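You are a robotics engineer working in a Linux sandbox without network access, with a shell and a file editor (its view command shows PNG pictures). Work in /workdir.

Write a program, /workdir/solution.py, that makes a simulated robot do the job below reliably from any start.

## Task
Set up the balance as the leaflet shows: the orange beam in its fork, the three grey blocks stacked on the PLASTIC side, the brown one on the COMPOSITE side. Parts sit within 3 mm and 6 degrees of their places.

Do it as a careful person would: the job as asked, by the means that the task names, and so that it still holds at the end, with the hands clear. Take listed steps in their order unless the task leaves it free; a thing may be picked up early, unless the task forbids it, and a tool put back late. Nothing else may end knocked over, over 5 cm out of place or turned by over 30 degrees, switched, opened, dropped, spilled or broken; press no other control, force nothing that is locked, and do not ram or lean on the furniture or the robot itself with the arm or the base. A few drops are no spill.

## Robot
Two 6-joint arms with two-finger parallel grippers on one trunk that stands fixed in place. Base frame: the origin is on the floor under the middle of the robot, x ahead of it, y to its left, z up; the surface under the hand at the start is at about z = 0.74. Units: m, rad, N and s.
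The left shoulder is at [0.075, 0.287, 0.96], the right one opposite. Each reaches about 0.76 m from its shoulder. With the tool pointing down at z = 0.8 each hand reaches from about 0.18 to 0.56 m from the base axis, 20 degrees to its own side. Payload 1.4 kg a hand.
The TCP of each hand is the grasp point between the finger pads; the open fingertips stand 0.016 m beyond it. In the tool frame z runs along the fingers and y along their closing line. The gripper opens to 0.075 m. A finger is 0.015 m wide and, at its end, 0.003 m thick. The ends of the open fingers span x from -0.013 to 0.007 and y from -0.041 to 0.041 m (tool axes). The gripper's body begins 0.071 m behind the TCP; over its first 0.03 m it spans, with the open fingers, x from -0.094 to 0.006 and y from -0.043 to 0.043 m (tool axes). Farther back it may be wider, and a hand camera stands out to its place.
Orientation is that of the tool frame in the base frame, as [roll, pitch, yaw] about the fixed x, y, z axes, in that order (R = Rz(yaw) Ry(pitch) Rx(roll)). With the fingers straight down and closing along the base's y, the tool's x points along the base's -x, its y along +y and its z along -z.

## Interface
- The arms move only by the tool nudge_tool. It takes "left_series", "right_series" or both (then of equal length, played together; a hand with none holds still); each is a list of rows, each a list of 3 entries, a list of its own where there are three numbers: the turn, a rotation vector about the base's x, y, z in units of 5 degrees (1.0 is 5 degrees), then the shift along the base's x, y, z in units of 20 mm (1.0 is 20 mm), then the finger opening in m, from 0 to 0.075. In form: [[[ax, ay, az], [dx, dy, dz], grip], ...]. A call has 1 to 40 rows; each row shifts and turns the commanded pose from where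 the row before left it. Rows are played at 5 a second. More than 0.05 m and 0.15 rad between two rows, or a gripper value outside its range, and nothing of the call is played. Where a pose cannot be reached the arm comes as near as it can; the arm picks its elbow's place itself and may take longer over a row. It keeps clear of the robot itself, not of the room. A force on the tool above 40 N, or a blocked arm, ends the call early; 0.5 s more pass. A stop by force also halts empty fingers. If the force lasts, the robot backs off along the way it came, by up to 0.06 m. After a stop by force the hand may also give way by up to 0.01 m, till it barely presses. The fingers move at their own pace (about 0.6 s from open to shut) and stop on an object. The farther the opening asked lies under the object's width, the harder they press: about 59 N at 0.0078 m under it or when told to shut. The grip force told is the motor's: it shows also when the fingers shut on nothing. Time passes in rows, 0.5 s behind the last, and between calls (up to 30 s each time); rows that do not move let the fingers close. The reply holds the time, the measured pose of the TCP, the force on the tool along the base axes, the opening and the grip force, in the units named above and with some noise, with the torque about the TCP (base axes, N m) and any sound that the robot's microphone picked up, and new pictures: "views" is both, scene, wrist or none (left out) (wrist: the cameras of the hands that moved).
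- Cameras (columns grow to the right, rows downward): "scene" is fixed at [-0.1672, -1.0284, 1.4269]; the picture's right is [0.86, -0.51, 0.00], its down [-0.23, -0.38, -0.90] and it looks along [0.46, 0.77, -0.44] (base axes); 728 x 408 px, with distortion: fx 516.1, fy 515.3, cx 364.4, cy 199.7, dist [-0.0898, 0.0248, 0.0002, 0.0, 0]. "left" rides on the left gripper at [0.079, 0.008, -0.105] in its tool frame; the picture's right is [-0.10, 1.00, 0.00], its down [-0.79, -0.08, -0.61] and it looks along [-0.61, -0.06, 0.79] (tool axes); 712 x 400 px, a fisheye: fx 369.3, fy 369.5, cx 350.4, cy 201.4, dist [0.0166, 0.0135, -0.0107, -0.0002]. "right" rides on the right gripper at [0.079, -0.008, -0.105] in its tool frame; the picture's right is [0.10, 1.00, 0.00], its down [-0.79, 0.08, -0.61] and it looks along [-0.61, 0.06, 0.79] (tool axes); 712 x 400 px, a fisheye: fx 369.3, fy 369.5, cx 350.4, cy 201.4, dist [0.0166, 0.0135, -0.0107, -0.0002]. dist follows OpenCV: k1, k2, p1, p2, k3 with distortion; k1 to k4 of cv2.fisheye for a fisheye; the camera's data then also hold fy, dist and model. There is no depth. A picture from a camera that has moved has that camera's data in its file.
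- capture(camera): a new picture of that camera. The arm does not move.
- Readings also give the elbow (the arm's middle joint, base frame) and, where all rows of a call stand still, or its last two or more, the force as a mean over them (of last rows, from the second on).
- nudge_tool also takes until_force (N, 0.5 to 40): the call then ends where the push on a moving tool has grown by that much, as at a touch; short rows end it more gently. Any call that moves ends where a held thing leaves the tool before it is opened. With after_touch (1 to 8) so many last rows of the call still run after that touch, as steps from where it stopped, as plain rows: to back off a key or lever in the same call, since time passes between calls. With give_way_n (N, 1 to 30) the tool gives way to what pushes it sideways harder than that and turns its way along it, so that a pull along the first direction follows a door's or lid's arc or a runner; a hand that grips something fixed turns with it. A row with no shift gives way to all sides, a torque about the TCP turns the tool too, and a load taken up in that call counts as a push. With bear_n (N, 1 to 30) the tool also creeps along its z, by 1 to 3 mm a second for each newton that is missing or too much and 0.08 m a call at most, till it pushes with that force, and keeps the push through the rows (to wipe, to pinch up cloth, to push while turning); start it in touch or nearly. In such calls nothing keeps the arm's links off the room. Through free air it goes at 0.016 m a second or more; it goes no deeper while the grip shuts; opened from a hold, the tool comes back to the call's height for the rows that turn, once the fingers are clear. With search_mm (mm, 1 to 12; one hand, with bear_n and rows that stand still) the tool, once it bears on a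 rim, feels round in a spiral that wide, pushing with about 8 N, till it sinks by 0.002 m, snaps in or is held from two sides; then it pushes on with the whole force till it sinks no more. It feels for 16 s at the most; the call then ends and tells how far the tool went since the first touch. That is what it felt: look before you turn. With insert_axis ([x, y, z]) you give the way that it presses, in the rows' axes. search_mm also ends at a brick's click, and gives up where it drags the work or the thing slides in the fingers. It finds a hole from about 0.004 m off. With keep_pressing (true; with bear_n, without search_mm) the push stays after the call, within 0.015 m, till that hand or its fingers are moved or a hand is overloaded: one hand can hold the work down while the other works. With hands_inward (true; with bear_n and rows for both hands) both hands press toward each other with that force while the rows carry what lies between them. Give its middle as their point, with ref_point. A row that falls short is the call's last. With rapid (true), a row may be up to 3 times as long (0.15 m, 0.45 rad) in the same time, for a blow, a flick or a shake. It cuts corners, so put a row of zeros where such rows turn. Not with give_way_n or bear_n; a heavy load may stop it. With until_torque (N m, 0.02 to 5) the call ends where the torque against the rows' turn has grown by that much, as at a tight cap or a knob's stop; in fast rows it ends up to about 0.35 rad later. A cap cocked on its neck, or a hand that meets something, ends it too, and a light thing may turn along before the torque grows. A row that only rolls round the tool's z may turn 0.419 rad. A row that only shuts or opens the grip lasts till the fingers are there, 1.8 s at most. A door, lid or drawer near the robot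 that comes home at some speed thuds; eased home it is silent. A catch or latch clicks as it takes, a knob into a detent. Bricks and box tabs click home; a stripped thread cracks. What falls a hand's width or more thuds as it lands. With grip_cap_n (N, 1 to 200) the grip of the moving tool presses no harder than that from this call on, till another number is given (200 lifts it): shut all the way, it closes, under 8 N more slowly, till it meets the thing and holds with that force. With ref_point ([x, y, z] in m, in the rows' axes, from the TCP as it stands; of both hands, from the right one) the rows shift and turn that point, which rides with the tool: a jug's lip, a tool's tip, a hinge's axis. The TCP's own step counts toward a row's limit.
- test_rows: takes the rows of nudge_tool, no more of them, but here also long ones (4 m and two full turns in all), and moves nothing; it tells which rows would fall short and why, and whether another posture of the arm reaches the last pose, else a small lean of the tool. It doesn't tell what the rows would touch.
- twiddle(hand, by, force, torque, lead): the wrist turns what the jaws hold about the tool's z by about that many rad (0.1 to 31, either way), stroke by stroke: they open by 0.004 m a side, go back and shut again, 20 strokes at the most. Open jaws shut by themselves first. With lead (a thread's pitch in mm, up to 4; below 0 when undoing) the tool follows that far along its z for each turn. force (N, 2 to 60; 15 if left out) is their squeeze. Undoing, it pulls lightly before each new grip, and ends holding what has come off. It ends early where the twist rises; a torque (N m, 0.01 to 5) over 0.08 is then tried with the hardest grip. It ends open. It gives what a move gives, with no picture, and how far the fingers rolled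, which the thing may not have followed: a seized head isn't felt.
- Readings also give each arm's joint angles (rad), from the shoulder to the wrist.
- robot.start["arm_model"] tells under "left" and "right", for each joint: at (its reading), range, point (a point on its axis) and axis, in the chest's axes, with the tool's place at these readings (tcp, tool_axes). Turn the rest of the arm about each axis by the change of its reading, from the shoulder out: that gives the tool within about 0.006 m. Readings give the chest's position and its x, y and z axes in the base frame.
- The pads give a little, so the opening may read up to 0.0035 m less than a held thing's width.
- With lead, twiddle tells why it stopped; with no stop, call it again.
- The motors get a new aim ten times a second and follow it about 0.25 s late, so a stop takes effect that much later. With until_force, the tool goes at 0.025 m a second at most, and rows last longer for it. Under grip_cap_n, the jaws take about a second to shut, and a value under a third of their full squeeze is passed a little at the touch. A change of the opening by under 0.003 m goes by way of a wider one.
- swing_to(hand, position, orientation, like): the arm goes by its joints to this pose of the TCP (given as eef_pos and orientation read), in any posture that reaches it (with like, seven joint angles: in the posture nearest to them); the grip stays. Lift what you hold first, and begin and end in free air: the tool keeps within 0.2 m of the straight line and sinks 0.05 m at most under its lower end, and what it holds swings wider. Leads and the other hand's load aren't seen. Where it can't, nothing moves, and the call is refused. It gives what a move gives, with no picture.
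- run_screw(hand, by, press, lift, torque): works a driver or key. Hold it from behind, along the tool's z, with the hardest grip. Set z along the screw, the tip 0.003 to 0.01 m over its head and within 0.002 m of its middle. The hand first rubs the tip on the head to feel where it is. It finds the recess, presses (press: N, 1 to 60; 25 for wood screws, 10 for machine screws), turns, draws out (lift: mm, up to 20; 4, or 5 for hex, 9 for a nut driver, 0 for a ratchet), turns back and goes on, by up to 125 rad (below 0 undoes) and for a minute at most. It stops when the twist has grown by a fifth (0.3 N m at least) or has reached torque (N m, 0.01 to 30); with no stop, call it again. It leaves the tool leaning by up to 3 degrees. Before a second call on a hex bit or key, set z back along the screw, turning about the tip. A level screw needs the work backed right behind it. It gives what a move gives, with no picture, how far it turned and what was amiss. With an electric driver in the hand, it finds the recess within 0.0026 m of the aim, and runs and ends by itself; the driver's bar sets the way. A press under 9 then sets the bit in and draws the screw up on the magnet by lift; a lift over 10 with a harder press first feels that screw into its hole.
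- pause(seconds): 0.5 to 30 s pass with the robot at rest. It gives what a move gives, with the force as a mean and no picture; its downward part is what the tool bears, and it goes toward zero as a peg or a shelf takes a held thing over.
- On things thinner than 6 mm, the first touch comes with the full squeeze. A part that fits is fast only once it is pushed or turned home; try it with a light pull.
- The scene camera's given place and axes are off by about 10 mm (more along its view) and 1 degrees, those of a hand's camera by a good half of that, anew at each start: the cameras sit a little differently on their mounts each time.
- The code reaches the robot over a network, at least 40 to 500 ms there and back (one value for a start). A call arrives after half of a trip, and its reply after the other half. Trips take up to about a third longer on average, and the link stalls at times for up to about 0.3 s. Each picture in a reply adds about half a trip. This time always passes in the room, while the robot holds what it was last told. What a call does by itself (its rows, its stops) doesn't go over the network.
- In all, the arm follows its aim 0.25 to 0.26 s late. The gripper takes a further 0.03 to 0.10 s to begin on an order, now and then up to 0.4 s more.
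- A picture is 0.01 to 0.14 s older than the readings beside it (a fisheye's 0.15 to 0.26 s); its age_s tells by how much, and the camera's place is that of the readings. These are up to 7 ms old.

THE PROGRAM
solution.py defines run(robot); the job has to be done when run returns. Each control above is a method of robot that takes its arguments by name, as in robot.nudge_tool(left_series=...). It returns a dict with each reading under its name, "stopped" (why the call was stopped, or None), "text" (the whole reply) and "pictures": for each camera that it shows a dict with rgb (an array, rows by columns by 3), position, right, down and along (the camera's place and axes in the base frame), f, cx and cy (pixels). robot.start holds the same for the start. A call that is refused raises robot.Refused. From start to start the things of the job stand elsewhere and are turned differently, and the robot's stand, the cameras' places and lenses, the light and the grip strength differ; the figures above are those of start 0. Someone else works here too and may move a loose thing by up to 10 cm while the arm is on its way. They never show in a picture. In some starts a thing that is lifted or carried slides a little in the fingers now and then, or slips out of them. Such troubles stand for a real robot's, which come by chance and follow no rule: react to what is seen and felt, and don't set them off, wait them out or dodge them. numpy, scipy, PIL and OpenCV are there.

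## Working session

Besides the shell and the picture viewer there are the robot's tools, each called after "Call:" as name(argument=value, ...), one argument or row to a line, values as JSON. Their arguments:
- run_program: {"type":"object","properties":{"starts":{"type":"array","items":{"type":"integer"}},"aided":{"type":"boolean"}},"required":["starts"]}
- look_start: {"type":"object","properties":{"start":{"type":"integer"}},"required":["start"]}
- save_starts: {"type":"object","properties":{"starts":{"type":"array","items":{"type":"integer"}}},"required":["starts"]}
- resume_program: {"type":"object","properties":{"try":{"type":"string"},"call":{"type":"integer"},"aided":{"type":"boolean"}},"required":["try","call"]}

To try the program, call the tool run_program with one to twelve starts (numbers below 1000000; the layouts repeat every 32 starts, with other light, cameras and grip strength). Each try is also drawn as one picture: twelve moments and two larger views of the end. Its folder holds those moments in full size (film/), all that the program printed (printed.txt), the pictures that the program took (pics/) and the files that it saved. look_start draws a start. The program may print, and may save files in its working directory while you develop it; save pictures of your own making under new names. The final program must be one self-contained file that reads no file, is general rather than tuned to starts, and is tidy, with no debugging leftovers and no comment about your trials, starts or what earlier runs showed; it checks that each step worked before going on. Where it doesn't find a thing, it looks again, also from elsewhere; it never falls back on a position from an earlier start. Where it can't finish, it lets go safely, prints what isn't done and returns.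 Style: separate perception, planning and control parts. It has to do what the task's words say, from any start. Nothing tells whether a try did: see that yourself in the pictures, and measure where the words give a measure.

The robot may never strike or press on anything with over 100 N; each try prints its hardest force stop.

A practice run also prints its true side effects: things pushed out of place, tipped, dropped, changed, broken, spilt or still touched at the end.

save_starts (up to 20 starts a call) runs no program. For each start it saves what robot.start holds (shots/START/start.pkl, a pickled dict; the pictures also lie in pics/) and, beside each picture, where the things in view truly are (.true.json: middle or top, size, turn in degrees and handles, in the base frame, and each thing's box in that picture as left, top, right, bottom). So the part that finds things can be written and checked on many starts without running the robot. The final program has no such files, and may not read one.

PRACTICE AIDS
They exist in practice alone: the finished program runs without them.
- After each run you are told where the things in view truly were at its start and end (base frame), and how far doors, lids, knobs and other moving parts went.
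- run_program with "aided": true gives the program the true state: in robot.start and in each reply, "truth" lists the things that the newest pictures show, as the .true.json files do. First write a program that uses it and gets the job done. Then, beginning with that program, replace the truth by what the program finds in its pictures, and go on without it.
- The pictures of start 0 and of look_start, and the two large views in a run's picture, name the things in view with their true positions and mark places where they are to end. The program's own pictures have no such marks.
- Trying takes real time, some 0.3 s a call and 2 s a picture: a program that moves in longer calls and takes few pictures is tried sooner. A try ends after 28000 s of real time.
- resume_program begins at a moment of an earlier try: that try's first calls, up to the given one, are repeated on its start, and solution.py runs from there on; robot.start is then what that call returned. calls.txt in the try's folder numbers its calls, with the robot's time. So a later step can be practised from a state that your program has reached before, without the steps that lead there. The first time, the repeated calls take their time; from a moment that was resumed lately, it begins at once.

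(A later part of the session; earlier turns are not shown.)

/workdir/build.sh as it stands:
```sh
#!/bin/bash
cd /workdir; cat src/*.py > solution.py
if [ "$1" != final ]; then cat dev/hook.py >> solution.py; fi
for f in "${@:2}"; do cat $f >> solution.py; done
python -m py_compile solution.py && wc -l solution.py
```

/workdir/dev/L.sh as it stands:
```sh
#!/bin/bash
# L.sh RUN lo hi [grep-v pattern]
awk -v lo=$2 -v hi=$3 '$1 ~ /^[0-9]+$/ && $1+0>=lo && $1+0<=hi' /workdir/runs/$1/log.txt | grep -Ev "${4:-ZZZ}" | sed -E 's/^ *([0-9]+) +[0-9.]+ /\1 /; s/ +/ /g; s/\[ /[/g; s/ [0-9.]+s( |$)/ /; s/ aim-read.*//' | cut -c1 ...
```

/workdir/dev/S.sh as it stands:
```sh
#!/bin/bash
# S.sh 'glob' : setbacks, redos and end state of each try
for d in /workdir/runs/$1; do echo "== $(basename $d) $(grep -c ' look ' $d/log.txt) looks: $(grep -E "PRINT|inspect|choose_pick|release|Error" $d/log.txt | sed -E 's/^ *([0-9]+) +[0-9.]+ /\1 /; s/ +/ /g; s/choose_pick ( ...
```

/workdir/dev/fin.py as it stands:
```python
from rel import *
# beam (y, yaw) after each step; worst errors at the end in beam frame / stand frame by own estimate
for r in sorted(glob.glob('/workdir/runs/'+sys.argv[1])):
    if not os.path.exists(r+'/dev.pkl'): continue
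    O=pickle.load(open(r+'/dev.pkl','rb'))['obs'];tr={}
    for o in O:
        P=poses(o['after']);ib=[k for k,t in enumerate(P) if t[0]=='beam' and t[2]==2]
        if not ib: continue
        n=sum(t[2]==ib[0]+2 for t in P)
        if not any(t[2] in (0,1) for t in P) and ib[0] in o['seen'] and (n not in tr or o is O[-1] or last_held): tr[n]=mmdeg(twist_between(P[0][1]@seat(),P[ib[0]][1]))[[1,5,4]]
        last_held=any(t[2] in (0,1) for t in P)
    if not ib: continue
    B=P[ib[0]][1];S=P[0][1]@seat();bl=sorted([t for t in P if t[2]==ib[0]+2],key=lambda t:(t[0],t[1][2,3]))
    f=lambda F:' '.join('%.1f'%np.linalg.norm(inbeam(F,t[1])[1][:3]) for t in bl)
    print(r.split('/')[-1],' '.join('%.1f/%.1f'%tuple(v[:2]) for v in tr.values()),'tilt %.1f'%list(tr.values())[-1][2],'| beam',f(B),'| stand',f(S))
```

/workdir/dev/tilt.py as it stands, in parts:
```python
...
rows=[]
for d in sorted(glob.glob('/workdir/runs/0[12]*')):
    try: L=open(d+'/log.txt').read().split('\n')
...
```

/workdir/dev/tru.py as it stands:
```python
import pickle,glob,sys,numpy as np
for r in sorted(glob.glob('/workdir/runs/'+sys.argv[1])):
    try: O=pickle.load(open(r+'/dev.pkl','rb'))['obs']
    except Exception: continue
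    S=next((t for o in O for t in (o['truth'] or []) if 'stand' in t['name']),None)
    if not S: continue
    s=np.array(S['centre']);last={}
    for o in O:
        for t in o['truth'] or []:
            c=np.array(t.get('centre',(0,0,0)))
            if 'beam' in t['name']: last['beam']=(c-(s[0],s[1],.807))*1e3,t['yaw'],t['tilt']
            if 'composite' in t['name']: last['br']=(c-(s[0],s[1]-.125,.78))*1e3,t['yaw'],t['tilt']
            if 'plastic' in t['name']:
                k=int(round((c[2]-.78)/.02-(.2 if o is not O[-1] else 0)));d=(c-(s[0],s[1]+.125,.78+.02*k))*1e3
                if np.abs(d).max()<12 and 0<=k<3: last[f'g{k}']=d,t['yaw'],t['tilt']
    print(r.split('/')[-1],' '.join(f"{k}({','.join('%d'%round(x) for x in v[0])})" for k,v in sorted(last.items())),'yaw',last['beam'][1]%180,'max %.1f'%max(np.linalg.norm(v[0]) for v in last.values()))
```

```bash
cd /workdir; export OMP_NUM_THREADS=1; dev/S.sh '028*'; cd dev; python fin.py '028*'; python tru.py '028*'; sed -i "s#runs/0\[12\]\*'#runs/'+sys.argv[1]#" tilt.py; python tilt.py '028*' | cut -c1-110
```

```text
== 028_start182 64 looks:  18l3be+ 42?be 45r0br+ 76l0gr+ 110l0gr+ 132?gr 135r1gr+ 167?gr
== 028_start183 95 looks:  18l8be+ 58?be 61l3be+ 96?be 99r1br+ 129l0gr+ 158l0gr+ 184?gr 187r0gr_ 209l0gr+ 264?gr
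== 028_start187 96 looks:  18l1be+ 41?be 44r0br+ 71l0gr+ 96l1gr+ 131?gr 134l0gr+ 161?gr 164r0gr_ 187l0gr+ 230?gr 233l0gr+ 262?gr
== 028_start191 71 looks:  18l3be 28 ! left SLIP 31l3be+ 57?be 60r0br+ 86l0gr+ 117r1gr+ 155?gr 158r1gr+ 195?gr
== 028_start192 75 looks:  18l0be+ 47?be 50r2br_ 70r0br+ 96l0gr+ 128l0gr+ 155?gr 158l0gr+ 207?gr
== 028_start194 85 looks:  18l3be+ 50?be 53r0br+ 80l0gr 112 ! grey would not go to its place.+ 135l0gr 140 ! grey is no longer where it was. 142l0gr+ 163?gr 166r0gr_ 190l0gr+ 224?gr
== 028_start197 88 looks:  18l1be+ 54?be 57r0br+ 82l0gr+ 114l0gr+ 141?gr 144r0gr+ 177?gr 180l0gr+ 216?gr 219l0gr+ 256?gr
== 028_start199 125 looks:  18l0be+ 42?be 45r2br_ 65l0br+ 90l2gr_ 112l0gr+ 140r0gr_ 161l0gr+ 194?gr 197r0gr_ 222?br 225l0gr_ 245l0gr 255 ! left SLIP 258?br 261l0gr+ 291?gr 294l0gr+ 330?gr
== 028_start37 79 looks:  18l1be+ 43?be 46r0br+ 83l0gr+ 109l0gr+ 132?gr 135r0gr 147 ! right SLIP 150?br 153r0gr+ 184?gr 187l0gr+ 216?gr
== 028_start64 81 looks:  18l0be+ 50?be 53r2br_ 74r0br 84 ! right SLIP 87?be 90r0br+ 118?br 121l0gr+ 149l0gr+ 171?gr 174l0gr+ 222?gr
== 028_start69 94 looks:  18l1be 30 ! left camera does not show the beam. 31 ! left SLIP 34l1be+ 68?be 71r0br+ 101l0gr+ 130l0gr+ 157?gr 160r0gr 172 ! right SLIP 175?be 181r0gr+ 219?gr 222l0gr+ 261?gr
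== 028_start84 109 looks:  18l10be+ 52?be 55r0br_ 75r0br+ 100l0gr+ 133r0gr_ 153l0gr+ 189?gr 192r0gr_ 213l1gr+ 252?gr 255l0gr+ 297?gr
028_start182 -0.4/0.0 -0.3/0.2 -0.6/-0.2 -0.9/-0.2 -0.2/-0.1 tilt 0.3 | beam 1.1 0.5 1.4 1.1 | stand 1.6 0.9 1.4 1.2
028_start183 2.7/-1.3 -0.4/0.3 -0.6/-0.1 -0.8/0.1 -0.3/0.1 tilt 0.2 | beam 1.5 0.9 1.5 1.6 | stand 1.6 1.3 1.5 2.0
028_start187 0.1/0.1 -0.1/0.2 -0.0/-0.4 -0.2/-0.2 -0.2/-0.0 tilt -0.0 | beam 0.8 0.5 0.9 0.8 | stand 1.3 1.0 1.0 1.4
028_start191 -0.4/0.2 -0.8/0.4 -0.6/-0.3 -1.0/-0.8 -0.4/-0.1 tilt 0.1 | beam 0.6 0.5 1.6 2.0 | stand 0.4 0.3 1.5 2.0
028_start192 0.1/-0.2 0.2/0.2 0.1/-0.1 -0.2/-0.2 0.1/-0.1 tilt -0.3 | beam 1.5 0.4 0.9 0.6 | stand 2.0 0.6 0.6 0.9
028_start194 -0.7/0.0 -1.0/0.1 -1.1/-0.3 -0.4/-0.7 -1.0/-0.2 tilt 0.0 | beam 1.4 0.6 0.9 0.5 | stand 2.9 1.1 1.7 0.7
028_start197 0.3/-0.1 -0.0/0.5 -0.1/0.1 -0.1/0.1 0.1/0.0 tilt -0.1 | beam 0.6 0.6 0.7 1.0 | stand 1.0 0.4 0.8 1.3
028_start199 -0.5/-0.0 -0.4/-0.1 0.4/-0.3 -0.2/-0.3 0.1/-0.1 tilt -0.1 | beam 0.6 1.2 0.9 0.3 | stand 0.8 1.1 0.8 0.1
028_start37 -0.1/-0.1 -0.1/0.1 -0.1/-0.0 -0.3/-0.0 -0.1/-0.0 tilt -0.3 | beam 2.0 0.7 1.2 0.5 | stand 2.4 0.8 1.2 1.0
028_start64 0.4/-0.1 -0.2/-0.1 0.1/-0.1 0.0/-0.1 0.4/0.0 tilt 0.2 | beam 1.4 0.4 1.2 0.9 | stand 1.1 0.7 0.9 1.2
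028_start69 -0.7/0.0 -1.3/0.2 -1.0/0.2 -1.1/0.2 -0.9/0.1 tilt -0.4 | beam 0.7 0.8 1.0 0.3 | stand 1.4 1.1 1.8 1.4
028_start84 0.1/0.1 -0.0/0.3 2.8/-1.8 -0.3/-0.3 -0.1/-0.4 tilt 0.1 | beam 1.5 0.9 0.8 1.1 | stand 1.8 0.8 0.7 1.7
028_start182 beam(0,0,0) br(-2,1,0) g0(0,1,0) g1(0,0,0) g2(0,-1,0) yaw 90.0 max 2.2
028_start183 beam(0,0,0) br(-1,1,0) g0(-1,0,0) g1(0,-1,0) g2(-2,-1,0) yaw 90.0 max 2.2
028_start187 beam(0,0,0) br(-1,0,0) g0(0,1,0) g1(0,0,0) g2(0,0,0) yaw 90.0 max 1.0
028_start191 beam(0,0,0) br(-2,0,1) g0(0,0,-1) g1(1,0,-1) g2(1,1,-1) yaw 89.0 max 2.2
028_start192 beam(0,0,0) br(-1,-1,1) g0(1,0,-1) g1(1,0,-1) g2(1,0,-1) yaw 90.0 max 1.7
028_start194 beam(-1,0,0) br(-2,0,0) g0(-1,0,0) g1(0,1,0) g2(0,-1,0) yaw 90.0 max 2.0
028_start197 beam(0,0,0) br(0,0,0) g0(0,0,0) g1(0,0,0) g2(-1,1,0) yaw 90.0 max 1.4
028_start199 beam(0,0,0) br(0,1,0) g0(0,0,0) g1(0,0,0) g2(0,0,0) yaw 90.0 max 1.0
028_start37 beam(0,0,0) br(0,1,0) g0(0,0,0) g1(0,-1,0) g2(0,1,0) yaw 90.0 max 1.0
028_start64 beam(0,0,0) br(0,0,-1) g0(0,1,1) g1(0,0,1) g2(1,0,1) yaw 90.0 max 1.4
028_start69 beam(-1,0,0) br(-1,0,0) g0(-1,0,0) g1(-1,1,0) g2(-1,0,0) yaw 90.0 max 1.4
028_start84 beam(0,0,0) br(0,-1,0) g0(0,1,0) g1(1,0,0) g2(1,-1,0) yaw 90.0 max 1.4
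028_start197 174 rel -0.3 after 0.2 0.8 moment -2.9 [-0.7, -0.4, 0.0, 0.6, -0.6, -0.0]
028_start187 227 rel -0.2 after -0.2 -0.1 moment -4.2 [-0.5, -0.3, 0.1, 0.1, -0.8, -0.2]
028_start191 192 rel -0.1 after -0.3 0.1 moment -3.0 [-0.9, 0.6, 0.9, -0.0, 0.3, -0.1]
028_start194 221 rel -0.1 after -0.1 0.0 moment -5.1 [0.0, -0.7, -0.2, -0.1, -0.3, 0.2]
028_start199 327 rel -0.1 after -0.1 -0.1 moment -1.4 [-0.4, -0.6, 0.2, -0.2, -0.8, -0.3]
028_start37 213 rel -0.1 after -0.2 -0.3 moment -3.2 [-0.1, 0.5, -0.0, 0.1, -0.0, 0.0]
028_start84 249 rel -0.1 after 0.3 0.2 moment -2.1 [-0.4, -0.3, 1.2, 0.0, 0.1, 0.4]
028_start197 213 rel -0.0 after -0.0 -0.2 moment 0.6 [-0.2, -0.0, 0.1, -0.2, -0.4, 0.1]
028_start37 181 rel 0.0 after 0.1 0.2 moment -4.9 [-1.0, -0.7, 0.4, 0.3, -0.7, 0.3]
028_start182 164 rel 0.1 after 0.1 0.3 moment -4.2 [-0.3, -0.6, 1.2, -0.0, -0.0, 0.1]
028_start183 261 rel 0.1 after 0.0 0.2 moment -6.1 [-0.6, -1.0, 0.5, 0.1, -0.3, -0.0]
028_start64 219 rel 0.1 after 0.3 0.2 moment -4.9 [0.0, -0.3, -0.3, 0.2, -0.5, -0.1]
028_start84 294 rel 0.1 after 0.2 0.1 moment -1.4 [-0.1, -0.4, 0.0, -0.2, -0.0, -0.1]
028_start187 259 rel 0.2 after -0.1 -0.0 moment -2.7 [0.1, 0.3, 0.1, -0.2, -0.7, -0.4]
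028_start192 204 rel 0.2 after -0.5 -0.3 moment -4.5 [0.1, 0.4, -0.3, -0.2, -0.5, 0.2]
028_start69 258 rel 0.2 after -0.2 -0.4 moment -0.8 [0.4, 0.4, -0.3, -0.2, -0.3, -0.6]
028_start197 253 rel 0.3 after -0.1 -0.1 moment -1.7 [-1.0, 0.5, 0.3, -0.4, -0.4, -0.0]
028_start69 216 rel 0.4 after -0.2 0.7 moment -0.3 [1.0, 0.2, -0.4, -0.3, -0.6, -0.0]
[-0.09925122 -0.01086146  0.04422171] 0.30737894211645944 0.30877096070200566
```

```bash
cd /workdir; dev/L.sh 028_start183 30 62 "route|move"; echo; dev/L.sh 028_start84 108 192 "route|move|align" | cut -c1-200
```

```text
32 look l [-0.3 0.6 1.1 0.2 -0.1 0. ] be:1.00/106 
34 look l [0.1 -0.4 -0.2 -0. 0. 0. ] be:1.00/103 
34 align True [1. -0.7 0.4 -0.3 0.1 -0.1] 
34 take left beam 
35 shut 21.6 
37 look l [-0. 0. 0. 0. 0. 0.] be:1.00/100 inhand [0.6 -0. 0.7 -0.2 0.3 0. ]
37 deliver left the beam in its fork
40 look l [-1.3 -1. 3.5 -0.2 0.6 0.8] st:0.97/277 be:0.95/98 inhand [0.4 -0.1 0.8 -0.3 0.3 0. ]
42 look l [-1. 1. 1.4 -0.1 -0.1 -0.2] st:0.98/328 be:0.90/100 inhand [0.5 -0. 0.7 -0.1 0.3 0.1]
42 align True [0.5 1.6 0.2 -0.5 0. 0.5] 
44 look l [-0.1 0.4 0.2 0.1 -0. 0.1] st:0.98/284 be:0.91/100 inhand [0.6 -0. 0.7 -0.1 0.3 0. ]
44 align True [0.4 0.7 1.1 0.1 0.1 0.1] 
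46 look l [-0.3 -0.4 0.3 -0. 0.1 -0. ] st:0.98/211 be:1.00/92 inhand [1. 0.3 0.1 -0.1 0.6 0.1]
46 align True [0.6 0.8 -1.5 -0. -0.1 -0.4] 
48 look l [-0.1 -0.1 -0.1 0. -0.1 -0. ] st:1.00/201 be:0.95/82 inhand [1.3 0.4 -0.2 -0.1 0.7 0.1]
52 look l [0.6 -1.1 -0.1 -0. -0. -0. ] st:0.99/201 be:0.98/83 inhand [1.4 0.4 -0.3 -0.2 0.7 0. ]
55 look l [-0.4 1.1 0.3 -0.1 -0. -0. ] st:0.98/205 be:0.99/85 inhand [1.4 0.4 -0.4 -0.2 0.8 0. ]
55 align True [0. 0.4 1.3 0.2 0.2 -0.2] 
55 release left beam stand 
56 let_go 49.7 
58 look l [1.1 -0.9 -0.1 -0.1 0. 0.2] st:0.99/203 be:1.00/110 | beam [0.5 2.7 -0.3 -0.1 -0.2 -1.3]
58 inspect beam
61 look l [1.6 0.3 -3.1 0.3 0.2 -0.1] st:0.92/376 gr:0.99/83 be:0.99/397 br:1.00/160 | beam [-0.5 -1.1 0.5 0.2 -0.2 0. ]
61 review 0 placed be[-0.5 -1.1 0.5 0.2 -0.2 0. ] 
61 fetch the beam in its fork
61 choose_pick left beam at [638.7 99.5 838.5] grasp 3 turned 0 

108 look l [-0.3 -1.1 -0. -0.2 -0. -0.2] st:0.98/272 gr:1.00/126 be:0.99/164 br:1.00/55 gr:0.99/69 gr:0.97/35 | beam [-0.5 -0.4 0.2 0.1 3.7 0.1]
108 take left grey 
109 shut 43.7 
111 look l [0.9 0.9 0.9 -0.1 0.2 0.1] st:0.93/378 gr:0.96/101 be:0.99/181 br:1.00/33 gr:1.00/132 gr:0.97/117 | beam [-0.4 0.4 -0.1 0.1 3.7 -0.1] inhand [-1.6 0.1 -0. 0.3 0.1 0.2]
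111 deliver left grey block 1 on the PLASTIC tray
113 look l [-0.5 0.8 -0.2 0.4 -0.2 0. ] st:0.95/404 gr:0.95/101 be:1.00/212 br:1.00/104 | beam [-0.2 -0.5 0.5 -0.1 3.9 0.5] inhand [-1.4 0.1 -0.2 0.4 -0. 0.2]
115 look l [-1.9 -1. -1.4 0.2 -0. -0. ] st:0.98/359 gr:0.99/101 be:0.99/249 | beam [0.1 0.2 0. -0. 3.9 0.4] load [-0.5 -0.7 28. -0.5 -0.4 -0. ] inhand [-1.3 0.2 -0.4 0.5 0. 0.2]
115 put_in_tray left grey beam 
117 look l [-0.2 0. -0.2 -0.1 -0.1 -0.1] st:0.98/370 gr:0.98/101 be:0.99/246 br:1.00/39 | beam [0.1 0.1 0.1 0. 3.9 0.4] load [-0.5 -1.2 15.5 -4. 4.5 -0.1] inhand [-1.1 0.2 -0.5 0.4 0.1 0.1]
120 look l [0.5 0.2 0.1 -0. 0.1 -0. ] st:0.99/362 gr:0.98/101 be:0.99/209 br:1.00/31 | beam [0. 0.1 0.1 0. 3.8 -0.7] load [-1.9 0.4 6. -3.8 5.1 1.3] inhand [-0.6 0.2 -0.5 0.5 -0.2 0.2]
122 look l [0.5 0.2 0.2 0. 0. 0.1] st:0.99/361 gr:0.96/100 be:1.00/210 br:1.00/34 | beam [-0. 0.1 0.2 0. 3.8 -0.9] load [-0.6 0.3 5.2 -4. 4.9 0.4] inhand [-0.4 0.3 -0.5 0.5 -0.4 0.2]
126 look l [-0.7 -0.3 -0.1 -0. -0. 0. ] st:0.99/360 gr:1.00/99 be:0.99/211 br:1.00/34 | beam [-0.1 0.2 0.1 -0. 3.9 -1. ] load [0.8 1.1 6.5 -3.9 4.8 0.4] inhand [-0.4 0.3 -0.4 0.6 -0.4 0.2]
128 look l [0.3 0.3 0.6 -0.1 0.1 0. ] st:0.98/345 gr:1.00/80 be:1.00/205 | beam [0. 0.2 0. -0.1 3.9 -0.8] load [-0.7 0.4 2. 0.2 -0.3 0.6] inhand [-1. 0.3 -0.7 0.5 -0. 0. ]
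130 look l [0. -0.2 -0.1 0.1 -0.1 -0.1] st:0.99/346 gr:1.00/81 be:1.00/204 | beam [0. -0.2 0.1 -0.3 3.9 -0.2] load [-1. 0.7 1.3 0.1 -0.7 0.1] inhand [-1.2 0.3 -0.8 0.5 0.2 -0. ]
130 release left grey beam 
131 let_go 69.7 
133 look l [0.4 0.6 0.2 0.1 -0. 0.1] st:0.96/394 gr:0.97/118 be:0.99/297 br:1.00/51 | beam [-0. -0.4 0.2 0. 3.8 -0.4]
133 review 3 placed be[-0. -0.4 0.2 0. 3.8 -0.4] br[0.5 -0.7 -0. 0.1 0.1 -0.1] gr[-0.8 0.4 -0.2 0. -0.1 -0. ] 
133 fetch grey block 2 on the PLASTIC tray
133 waiting_place [523.8 -189.5 750. ] -60 
133 choose_pick right grey at [526.6 -390. 750. ] grasp 0 turned 0 
137 look r [-1.2 0.5 -1.2 0.1 0. 0.2] st:0.94/427 gr:0.95/105 be:1.00/315 br:0.99/80 gr:1.00/122 gr:0.98/116 | beam [0.6 -0.7 0.3 -0. 3.8 -0.6]
139 look r [-0.5 -0.1 0.8 -0. -0.1 -0.1] st:0.98/413 gr:1.00/105 be:0.99/212 gr:0.99/142 gr:1.00/142 | beam [-0. 0. -0.1 -0.1 3.8 -0.4]
141 look r [0.4 0.5 -0.4 0. 0.2 0. ] st:0.97/356 gr:1.00/59 be:0.91/175 gr:0.99/90 gr:1.00/135 | beam [0.1 -0.2 -0.3 -0. 3.7 -0.4]
141 take right grey 
142 shut 43.8 
144 look r [1. -0.3 -0.6 0.1 0.2 0.1] st:0.96/418 gr:1.00/78 be:1.00/278 br:1.00/66 gr:0.99/113 gr:0.94/110 | beam [-0. -0. -0.2 -0.2 3.8 -0.6] inhand [-1.1 -0.2 0.1 -0.2 -0.1 -0.2]
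144 deliver right grey block 2 on the PLASTIC tray
144 waiting_place [523.8 -189.5 750. ] -60 
146 look r [1.4 1.7 1.3 -1.1 -0.1 0.1] st:0.95/345 be:0.99/147 br:1.00/52 gr:0.95/172 gr:0.93/109 | beam [0.8 2.4 -0.2 -0.3 3.9 -1.3] inhand [-0.8 -0.1 -0. -0.2 -0.2 -0.3]
148 look r [-0.2 0. -0. -0.1 0. -0.1] st:0.96/335 be:1.00/140 br:0.97/33 gr:1.00/145 gr:0.95/110 | beam [0.5 2.4 -0. -0.2 3.9 -1.5] inhand [-0.8 -0.2 -0. -0.2 -0.2 -0.3]
150 look r [-0.2 -0.3 0.3 0. -0. -0.2] st:0.96/302 be:0.96/121 gr:1.00/80 gr:0.97/110 | beam [0.8 3.1 0.4 -0.4 4.2 -1.5] inhand [-0.9 -0.2 -0.1 -0.3 -0.1 -0.3]
150 release right grey 
151 let_go 69.6 
153 look r [1.5 0.7 0.5 0.2 -0. 0.4] st:0.92/367 be:0.99/127 gr:0.98/89 gr:0.99/142 | beam [0.5 2.8 -0.4 0.1 3.7 -1.8]
153 review 3 placed be[0.5 2.8 -0.4 0.1 3.7 -1.8] br[0.5 -0.7 0.1 0. -0.1 -0.1] gr[-0.8 0.4 0.1 0. -0.1 -0. ] 
153 fetch grey block 2 on the PLASTIC tray
153 choose_pick left grey at [524.4 -189.1 750.1] grasp 0 turned 0 
157 look l [-0.3 -0.3 -0.7 -0.4 0.4 -0. ] st:0.97/358 be:0.97/195 br:1.00/99 gr:0.80/108 gr:0.97/114 | beam [-0.2 -0.6 0.4 -0.2 3.9 -0.4]
159 look l [0.5 0.3 0.7 -0.2 -0.2 0.2] st:0.96/360 be:1.00/152 br:0.92/52 gr:1.00/44 gr:1.00/142 | beam [0.4 1. -0.2 -0.1 3.8 -1. ]
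162 look l [0.6 0. 0.8 0. 0.1 -0.1] st:0.97/217 be:1.00/96 gr:0.97/30 gr:1.00/118 | beam [0.2 0.4 -0. -0.1 3.9 -0.6]
164 look l [-0.1 0.2 -0.2 -0.1 -0. -0. ] st:0.97/223 be:0.97/101 gr:1.00/29 gr:1.00/124 | beam [0.2 0.4 -0. -0.1 3.8 -0.5]
164 take left grey 
165 shut 44.0 
167 look l [0.3 -0.4 0.1 0.1 0. -0. ] st:0.95/302 be:0.99/154 br:1.00/70 gr:1.00/33 gr:1.00/101 | beam [0.6 0.6 -0.1 0.1 3.9 -0.4] inhand [-1. 0.1 -0.1 -0.1 -0.2 0.1]
167 deliver left grey block 2 on the PLASTIC tray
169 look l [-0.8 0.4 -0.4 0.4 -0.3 0. ] st:0.95/427 be:0.98/250 br:1.00/104 gr:0.99/100 | beam [-0. -0.6 0.3 0. 3.9 -0.3] inhand [-1. 0.1 -0.1 -0.1 -0.2 0.1]
171 look l [-1.2 -0.1 -1.2 0.2 0. -0.1] st:0.98/373 gr:1.00/64 be:0.99/280 br:1.00/38 gr:0.93/101 | beam [-0.1 -0.4 0.2 0. 3.8 -0.4] load [-1.1 -0.3 25. -0.1 -0.1 -0.1] inhand [-0.8 0.1 -0.2 -0.1 -0.3
171 put_on_stack left grey beam 
175 look l [0.1 -0.3 0.1 -0.1 0.1 -0. ] st:0.98/354 gr:1.00/44 be:0.98/251 gr:0.94/100 | beam [-0. -0.4 0.2 0. 3.9 -0.3] load [1.5 -0.5 10.2 0.3 0.3 -0. ] inhand [-0.5 0.2 -0.1 0.2 -0.5 -0.2]
179 look l [-0.2 0.3 0.2 -0. -0.1 0. ] st:0.98/353 gr:1.00/44 be:0.99/255 gr:0.98/98 | beam [-0.1 -0.4 0.2 0. 3.8 -0.4] load [1.5 0.4 10.4 -0.4 -0.1 0.3] inhand [-0.4 0.2 0.1 0.3 -0.7 -0.1]
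181 look l [1. 0.2 0.7 -0.1 0.1 0.1] st:0.98/356 be:0.98/244 br:1.00/33 gr:0.95/98 | beam [0. -0.4 0.1 0.1 3.9 -0.3] load [-0.5 1.3 6.2 -0.7 0.2 0.5] inhand [-0.2 0.2 0.2 0.2 -0.8 0.1]
184 look l [-0.1 -0.3 -0.4 0.1 0. 0. ] st:0.99/355 be:0.98/232 br:1.00/35 gr:0.98/98 | beam [-0.1 -0.4 0.2 0. 3.8 -0.3] load [-0.9 0.2 1.8 -0.4 -0.2 0.2] inhand [-0.2 0.1 0.2 0.1 -0.8 0.2]
186 look l [-1.1 0.3 -0.6 -0.1 -0.1 -0. ] st:0.99/352 be:0.98/229 br:1.00/32 gr:0.97/97 | beam [-0.1 -0.4 0.2 0. 3.8 -0.3] load [0.1 0.7 1.6 0.2 -0.3 0.2] inhand [-0.2 0.1 0.3 0.1 -0.9 0.3]
186 release left grey beam 
187 let_go 69.9 
189 look l [1.2 -0. 1. 0. 0. 0.1] st:0.96/386 be:0.97/294 br:1.00/51 gr:0.99/142 | beam [-0.1 -0.6 0.3 0.2 3.8 -0.4]
189 inspect grey
192 look l [-0. -0.7 -1.6 -0.1 -0.1 -0. ] st:0.90/401 be:0.99/326 br:0.97/88 gr:0.98/186 | beam [-0.2 -0.7 0.5 0.2 3.8 -0.4]
192 review 4 placed be[-0.2 -0.7 0.5 0.2 3.8 -0.4] br[0.5 -0.7 -0. -0. -0.1 -0. ] gr[-0.8 0.5 -0.1 0. -0.1 -0.1] gr[-0.1 0.4 0. 0.1 -0.3 0.2] 
192 fetch grey block 3 on the PLASTIC tray
192 waiting_place [503.7 -229.4 750. ] 100 
192 choose_pick right grey at [535.7 -587.7 750. ] grasp 0 turned 180 
```

```bash
cd /workdir; ./build.sh final; awk 'length>120' solution.py; python -m pyflakes solution.py 2>&1 | head; cat src/a_geometry.py src/c_camera.py
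```

```text
1943 solution.py
python3.13: No module named pyflakes
"""Sets up the balance: the beam in its fork, the brown block on the COMPOSITE tray, three grey ones on the other."""
import collections
import contextlib
import functools
import itertools

import cv2
import numpy as np
from scipy.linalg import block_diag
from scipy.spatial import ConvexHull
from scipy.spatial.transform import Rotation

# ======================================================================================================================
# Geometry. Poses are 4 x 4 matrices in metres; shapes are written down in millimetres.
# ======================================================================================================================

MM = 1e-3
DEG = np.pi / 180
UPRIGHT = (0, 0)


def turn(vector):
    return cv2.Rodrigues(np.asarray(vector, float))[0]


def turn_vector(matrix):
    return Rotation.from_matrix(matrix[:3, :3]).as_rotvec()


def pose(position=(0, 0, 0), rotation=None):
    result = np.eye(4)
    result[:3, 3] = position
    if rotation is not None:
        result[:3, :3] = rotation
    return result


def raised(p, height):
    return shifted(p, (0, 0, height))


def flat_pose(x, y, z, yaw):
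    return pose((x, y, z), turn((0, 0, yaw)))


def inverse(p):
    return pose(-p[:3, :3].T @ p[:3, 3], p[:3, :3].T)


def apply(p, points):
    """The points (rows) moved by one pose, or by each of many."""
    return points @ np.swapaxes(p[..., :3, :3], -1, -2) + p[..., None, :3, 3]


def shifted(p, offset):
    return pose(p[:3, 3] + offset, p[:3, :3])


def stepped(p, step):
    """The pose shifted and turned along its own axes."""
    return p @ pose(step[:3], turn(step[3:]))


def twist_between(start, end):
    """The inverse of stepped."""
    change = inverse(start) @ end
    return np.r_[change[:3, 3], turn_vector(change)]


def blend(start, end, share):
    return stepped(start, share * twist_between(start, end))


def yaw_of(p):
    return np.arctan2(p[1, 0], p[0, 0])


def distance(a, b):
    return np.linalg.norm(a[:3, 3] - b[:3, 3])


def within(body, goal, tolerance):
    return (np.abs(twist_between(goal, body.pose)) < tolerance).all()


def unit(vectors):
    return vectors / (np.linalg.norm(vectors, axis=-1, keepdims=True) + 1e-12)


def wrapped(angles):
    return (angles + np.pi) % (2 * np.pi) - np.pi


def tool_pose(position, heading=0.0, lean=0.0):
    """The fingers point down, then lean toward the heading; the camera trails behind them."""
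    return pose(position, turn((0, 0, heading)) @ turn((0, -lean, 0)) @ np.diag([-1.0, 1.0, -1.0]))


def carried_over(covariance, frame):
    """A pose's covariance as it is for another frame that rides along with it."""
    slopes = np.array([twist_between(frame, stepped(np.eye(4), 1e-5 * step) @ frame) for step in np.eye(6)]).T / 1e-5
    return slopes @ covariance @ slopes.T


def twist(shift_mm, turn_deg=0):
    return np.r_[np.broadcast_to(shift_mm, 3) * MM, np.broadcast_to(turn_deg, 3) * DEG]


def spread(shift_mm, turn_deg):
    """The covariance of a pose, from its standard deviations along and about its own axes."""
    return np.diag(twist(shift_mm, turn_deg) ** 2)


class Solid:
    """A convex solid between two polygons. `look` tells how its edges show in a picture, None if they are not used."""

    def __init__(self, lower, upper, look, rounding=0.0):
        n = len(lower)
        self.look, self.rounding = look, rounding * MM
        self.corners = np.vstack([lower, upper]) * MM
        faces = [[i, (i + 1) % n, (i + 1) % n + n, i + n] for i in range(n)] + [list(range(n)), list(range(n, 2 * n))]
        normals, offsets = [], []
        for face in faces:
            ring = self.corners[face]
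            normal = unit(np.cross(ring, np.roll(ring, 1, 0)).sum(0))
            normal *= np.sign(normal @ (ring.mean(0) - self.corners.mean(0)))
            normals.append(normal)
            offsets.append(normal @ ring.mean(0))
        self.normals, self.offsets = np.array(normals), np.array(offsets)
        self.edges = [edge for i in range(n) for j in [(i + 1) % n]
                      for edge in ((i, j, i, n), (i + n, j + n, i, n + 1), (j, j + n, i, j))]

    def gap(self, points):
        """How far the points lie outside (below zero: inside)."""
        return (points @ self.normals.T - self.offsets).max(1)

    def hides(self, eye, points, margin):
        """Whether the solid, grown by the margin, cuts the lines from the eye to the points."""
        rate = (points - eye) @ self.normals.T
        share = (self.offsets + margin - self.normals @ eye) / np.where(rate == 0, 1e-12, rate)
        return np.where(rate < 0, share, 0).max(1) < np.minimum(np.where(rate < 0, 1, share).min(1), 1)


def prism(polygon, axis, low, high, look=None, rounding=0.0):
    return Solid(*(np.insert(np.array(polygon, float), axis, level, 1) for level in (low, high)), look, rounding)


def rectangle(xs, ys):
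    return [(xs[0], ys[0]), (xs[1], ys[0]), (xs[1], ys[1]), (xs[0], ys[1])]


def box(xs, ys, zs, look=None, rounding=0.0):
    return prism(rectangle(xs, ys), 2, *zs, look, rounding)


def circle(x, y, radius):
    return [(x + radius * np.cos(a), y + radius * np.sin(a)) for a in np.arange(10) * np.pi / 5]


class Shape:
    """Solids, with points spaced along the outer edges of their union."""

    def __init__(self, solids, spacing=2.5):
        self.solids = solids
        rows = []
        for solid in solids:
            for i, j, a, b in solid.edges:
                span = solid.corners[j] - solid.corners[i]
                count = max(1, int(np.linalg.norm(span) / MM / spacing))
                rows += [(solid.corners[i] + span * (k + 0.5) / count, unit(span), solid.normals[a], solid.normals[b],
                          solid.look or "", solid.rounding) for k in range(count)]
        points, along, face_a, face_b, look, rounding = (np.array(column) for column in zip(*rows))
        outer = np.all([self.gap(points + 0.1 * MM * way) > 0
                        for way in (face_a + face_b, face_a - face_b, face_b - face_a)], 0)
        self.points, self.along, self.face_a, self.face_b, self.look, self.rounding = (
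            column[outer] for column in (points, along, face_a, face_b, look, rounding))
        self.corners = np.vstack([solid.corners for solid in solids])
        self.low, self.high = self.corners.min(0), self.corners.max(0)
        self.probes = np.vstack([self.corners, self.points[::3], *(solid.corners.mean(0) for solid in solids)])

    def on_table(self, x, y, yaw, stance=UPRIGHT):
        """The pose at which the shape touches the table in this stance: a roll and a pitch in degrees."""
        leaning = Rotation.from_euler("xy", stance, degrees=True).as_matrix()
        return flat_pose(x, y, TABLE - (self.corners @ leaning[2]).min(), yaw) @ pose(rotation=leaning)

    def gap(self, points):
        return np.min([solid.gap(points) for solid in self.solids], 0)

    def clearance(self, other, poses, enough=0.03):
        """The least gap to another shape over its poses in this shape's frame, counted up to `enough`."""
        least = enough
        for fixed, moved, frames in ((self, other, poses), (other, self, np.linalg.inv(poses))):
            points = apply(frames, moved.probes).reshape(-1, 3)
            near = ((points > fixed.low - enough) & (points < fixed.high + enough)).all(1)
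            least = fixed.gap(points[near]).min(initial=least)
        return least

    def hides(self, eye, points, margin, look=None):
        hidden = np.zeros(len(points), bool)
        for solid in self.solids:
            if look in (None, solid.look):
                hidden |= solid.hides(eye, points, margin)
        return hidden


class Body:
    """A shape at a pose that is given in its parent's frame, or with no parent in the room's."""

    def __init__(self, shape, local, parent=None, name=""):
        self.shape, self.local, self.parent, self.name = shape, local, parent, name
        self.lost = False  # a picture has shown that it is no longer there

    @property
    def pose(self):
        return self.parent.pose @ self.local if self.parent else self.local

    @property
    def lineage(self):
        return [self] + (self.parent.lineage if self.parent else [])

    def attach(self, parent):
        self.local, self.parent = inverse(parent.pose) @ self.pose if parent else self.pose, parent


# ======================================================================================================================
# Perception: fitting the known shapes to the edges in a hand camera's picture
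# ======================================================================================================================

NEUTRAL = 160  # the level to which the table's colour is brought in all three channels


class View:
    """A fisheye picture with its lens model, taken by a camera that is a Body fixed to a hand."""

    def __init__(self, picture, camera):
        self.camera = camera
        self.focal = np.array([picture["f"], picture["fy"]])
        self.centre = np.array([picture["cx"], picture["cy"]])
        self.lens = np.array(picture["dist"])
        self.rgb = cv2.GaussianBlur(picture["rgb"].astype(np.float32), (0, 0), 0.7)
        self.size = np.array(self.rgb.shape[1::-1])
        sample = self.rgb[::4, ::4].reshape(-1, 3) + 1
        bright = sample[sample[:, 1] >= 0.6 * np.percentile(sample[:, 1], 90)]
        blueness = bright[:, 2] / bright[:, 0]
        self.rgb *= NEUTRAL / np.median(bright[blueness >= np.percentile(blueness, 60)], 0)
        spots = np.random.default_rng(0).uniform(0, self.size, (500, 2))
        grain = self.rises(spots, np.tile((1.0, 0.0), (500, 1)), np.full(500, "plain"), 2)[1]
        self.faintest = max(0.7, 3.5 * np.percentile(grain, 35))

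    def project(self, points):
        """The pixels of points in the camera's frame."""
        radius = np.hypot(points[..., 0], points[..., 1]) + 1e-12
        angle = np.arctan2(radius, points[..., 2])
        square = np.minimum(angle ** 2, 2.0)
        bent = angle * (1 + square * np.polyval(self.lens[::-1], square))
        return points[..., :2] * (bent / radius)[..., None] * self.focal + self.centre

    def frame_of(self, body):
        return inverse(self.camera.pose) @ body.pose

    def contains(self, pixels, border=4):
        return ((pixels > border) & (pixels < self.size - 1 - border)).all(-1)

    def colours(self, pixels):
        pixels = pixels.astype(np.float32)
        return cv2.remap(self.rgb, pixels[..., 0], pixels[..., 1], cv2.INTER_LINEAR, borderMode=cv2.BORDER_REPLICATE)

    def rises(self, pixels, normals, looks, reach):
        """Offsets (px) along each outward normal, how much the picture there is like such an edge, and its contrast."""
        offsets = np.arange(-reach - 1, reach + 1.01, 0.5)
        line = pixels[:, None] + offsets[None, :, None] * normals[:, None]
        profile = np.mean([self.colours(line + k * normals[:, None, ::-1] * (-1, 1)) for k in (-3, -1.5, 0, 1.5, 3)], 0)
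        red, green, blue = np.moveaxis(profile, 2, 0)
        channels = np.array([profile.mean(2), red - blue, (red - green) / (red + green + 20)])
        shade, warmth, orange = (channels[..., 3:] - channels[..., :-3]) / 1.5
        rise = np.hypot(shade, 1.5 * warmth)
        by_look = {"orange": rise * (orange < -0.008), "dark": shade, "white": -shade, "page": warmth - shade}
        rise = np.select([looks[:, None] == look for look in by_look], list(by_look.values()), rise)
        return (offsets[3:] + offsets[:-3]) / 2, rise, shade / (channels[0, :, 3:] + channels[0, :, :-3] + 1)

    def edges(self, pixels, normals, looks, reach):
        """The offsets (px) of the strongest edges along each normal, and how much each counts."""
        offsets, rise, contrast = self.rises(pixels, normals, looks, reach)
        middle = rise[:, 1:-1]
        peaks = middle * ((middle > rise[:, :-2]) & (middle >= rise[:, 2:]) & (middle > self.faintest))
        best = np.argsort(-peaks, 1)[:, :2 + reach // 5]
        before, top, after = (np.take_along_axis(rise, best + k, 1) for k in range(3))
        bend = np.minimum(before - 2 * top + after, -1e-6)
        found = offsets[best + 1] + 0.25 * np.clip((before - after) / bend, -1, 1)
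        found += np.take_along_axis(contrast, best + 1, 1)  # a blurred edge shows shifted toward its dark side
        return found, np.sqrt(np.clip(np.take_along_axis(peaks, best, 1) / 8, 0, 1))

    def unhidden(self, body, points, bodies):
        """Which of these points on the body lie in the picture with nothing before them."""
        shown = self.contains(self.project(apply(self.frame_of(body), points)))
        for other in bodies:
            if other is not body and shown.any():
                margin = 1.0 * MM if self.camera.parent in other.lineage else -0.2 * MM
                shown[shown] = ~other.shape.hides(inverse(self.frame_of(other))[:3, 3],
                                                  apply(inverse(other.pose) @ body.pose, points[shown]), margin)
        return shown


def visible_edges(view, body, bodies):
    """The body's edge points that the picture should show: their numbers, places, pixels, outward directions, and how
    vague (m) each is; a rounded edge between two faces may show anywhere on its rounding."""
    shape, at = body.shape, view.frame_of(body)
    eye = inverse(at)[:3, 3]
    sight = unit(eye - shape.points)
    facing = np.array([(sight * shape.face_a).sum(1), (sight * shape.face_b).sum(1)])
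    outline = facing.min(0) < 0
    crease = (facing.min(0) > 0.12) & (shape.look == "plain")
    index = np.flatnonzero((shape.look != "") & (facing.max(0) > 0) & (outline | crease)
                           & (np.abs((sight * shape.along).sum(1)) < 0.97))
    index = index[view.unhidden(body, shape.points[index], bodies)]
    index = index[~shape.hides(eye, shape.points[index], -0.1 * MM)]
    points = shape.points[index]
    outward = unit(np.cross(shape.along[index], sight[index]))
    diagonal = (shape.face_a + shape.face_b)[index]
    outward *= np.sign((outward * diagonal).sum(1))[:, None]
    against_itself = shape.hides(eye, eye + 3 * (points + 1.0 * MM * outward - eye), 0, look="orange")
    points = points + shape.rounding[index, None] * (np.where(outline[index, None], outward, unit(diagonal)) - diagonal)
    index, points, outward = index[~against_itself], points[~against_itself], outward[~against_itself]
    vagueness = 0.15 * MM + 0.4 * shape.rounding[index] * crease[index]
    pixels = view.project(apply(at, points))
    tangent = unit(view.project(apply(at, points + 0.1 * MM * shape.along[index])) - pixels)
    normal = tangent[:, ::-1] * (-1, 1)
    normal *= np.sign((normal * (view.project(apply(at, points + 0.1 * MM * outward)) - pixels)).sum(1))[:, None]
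    return index, points, pixels, normal, vagueness


class Fit:
    """Moves the bodies that have a prior (a local pose and its covariance) till the targets' edges match the picture's.

    With `guesses`, it first tries that many random draws from the priors and goes on from the best.
    seen: how many edge points of each target are in view; match: the share of them that lie on an edge of the picture.
    """

    SEARCH, REFINE = (24, (6, 6, 4, 4, 2.5, 2.5, 1.5, 1.5, 1, 1)), (4, (1.5, 1, 0.7, 0.7))  # reach and tolerances (px)

    def __init__(self, view, targets, bodies, priors, guesses=0):
        self.view, self.targets, self.bodies, self.priors = view, targets, bodies, priors
        self.slots = {body: slice(6 * k, 6 * k + 6) for k, body in enumerate(priors)}
        self.stiffness = block_diag(*[np.linalg.inv(covariance) for _, covariance in priors.values()])
        if guesses:
            self._round(*self.SEARCH, guesses)
        for _ in range(2):
            self._round(*self.REFINE, 0)
        self.poses = {body: body.local for body in priors}

    def _linearised(self, body, reach):
        """For each edge point: its shift (px) by each free pose, how vague it is (px), and the edges found near it."""
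        view = self.view
        index, points, pixels, normals, vagueness = visible_edges(view, body, self.bodies)
        placed = apply(view.frame_of(body), points)
        pull = np.stack([((view.project(placed + 1e-5 * axis) - pixels) * normals).sum(1) / 1e-5
                         for axis in np.eye(3)], 1)
        slopes = np.zeros((len(points), len(self.stiffness)))
        for node, slot in self.slots.items():
            frame = view.frame_of(node)
            own = pull @ frame[:3, :3]
            sign = (node in body.lineage) - (node in view.camera.lineage)
            slopes[:, slot] = sign * np.c_[own, np.cross(apply(inverse(frame), placed), own)]
        no_edges = np.zeros((2, 0, 2 + reach // 5))
        edges = view.edges(pixels, normals, body.shape.look[index], reach) if len(points) else no_edges
        return slopes, vagueness * np.linalg.norm(pull, axis=1), *edges

    def _round(self, reach, tolerances, guesses):
        parts = [self._linearised(body, reach) for body in self.targets]
        slopes, vagueness, found, weights = (np.concatenate(column) for column in zip(*parts))
        squares = np.einsum("ni,nj->nij", slopes, slopes).reshape(len(slopes), self.stiffness.size)
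        strayed = np.concatenate([twist_between(mean, body.local) for body, (mean, _) in self.priors.items()])
        draws = np.random.default_rng(0).multivariate_normal(-strayed, np.linalg.inv(self.stiffness), guesses)
        steps = np.vstack([0 * strayed, draws])
        finest = np.where(np.arange(len(steps)) % 2, 9, 2)[:, None]
        for tolerance in tolerances:
            scale = np.hypot(np.minimum(tolerance, finest), vagueness)
            miss = np.float32(found - (steps @ slopes.T)[..., None])
            near = np.float32(weights) * np.exp(np.float32(-0.5 / scale ** 2)[..., None] * miss ** 2)
            trust = 1 / (near.sum(2) + 0.3) / scale ** 2
            hessian = self.stiffness + ((trust * near.sum(2)) @ squares).reshape(-1, *self.stiffness.shape)
            gradient = (trust * (near * miss).sum(2)) @ slopes - (steps + strayed) @ self.stiffness
            steps = steps + np.linalg.solve(hessian, gradient[..., None])[..., 0]
        strains = np.einsum("ki,ij,kj->k", steps + strayed, self.stiffness, steps + strayed)
        merits = np.sqrt(near.max(2)).sum(1) - strains
        best = merits.argmax()
        for body, slot in self.slots.items():
            body.local = stepped(body.local, steps[best, slot])
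        self.covariance = {body: np.linalg.inv(hessian[best])[slot, slot] for body, slot in self.slots.items()}
        hits = ((weights > 0) & (np.abs(miss[best]) < 0.8 + 2 * vagueness[:, None])).any(1)
        self.seen = {body: len(part[0]) for body, part in zip(self.targets, parts)}
        self.match = {body: part.sum() / max(len(part), 1)
                      for body, part in zip(self.targets, np.split(hits, np.cumsum(list(self.seen.values()))))}
        self.merit = hits.sum() - 0.4 * len(hits)


def set_poses(poses):
    for body, local in poses.items():
        body.local = local
```

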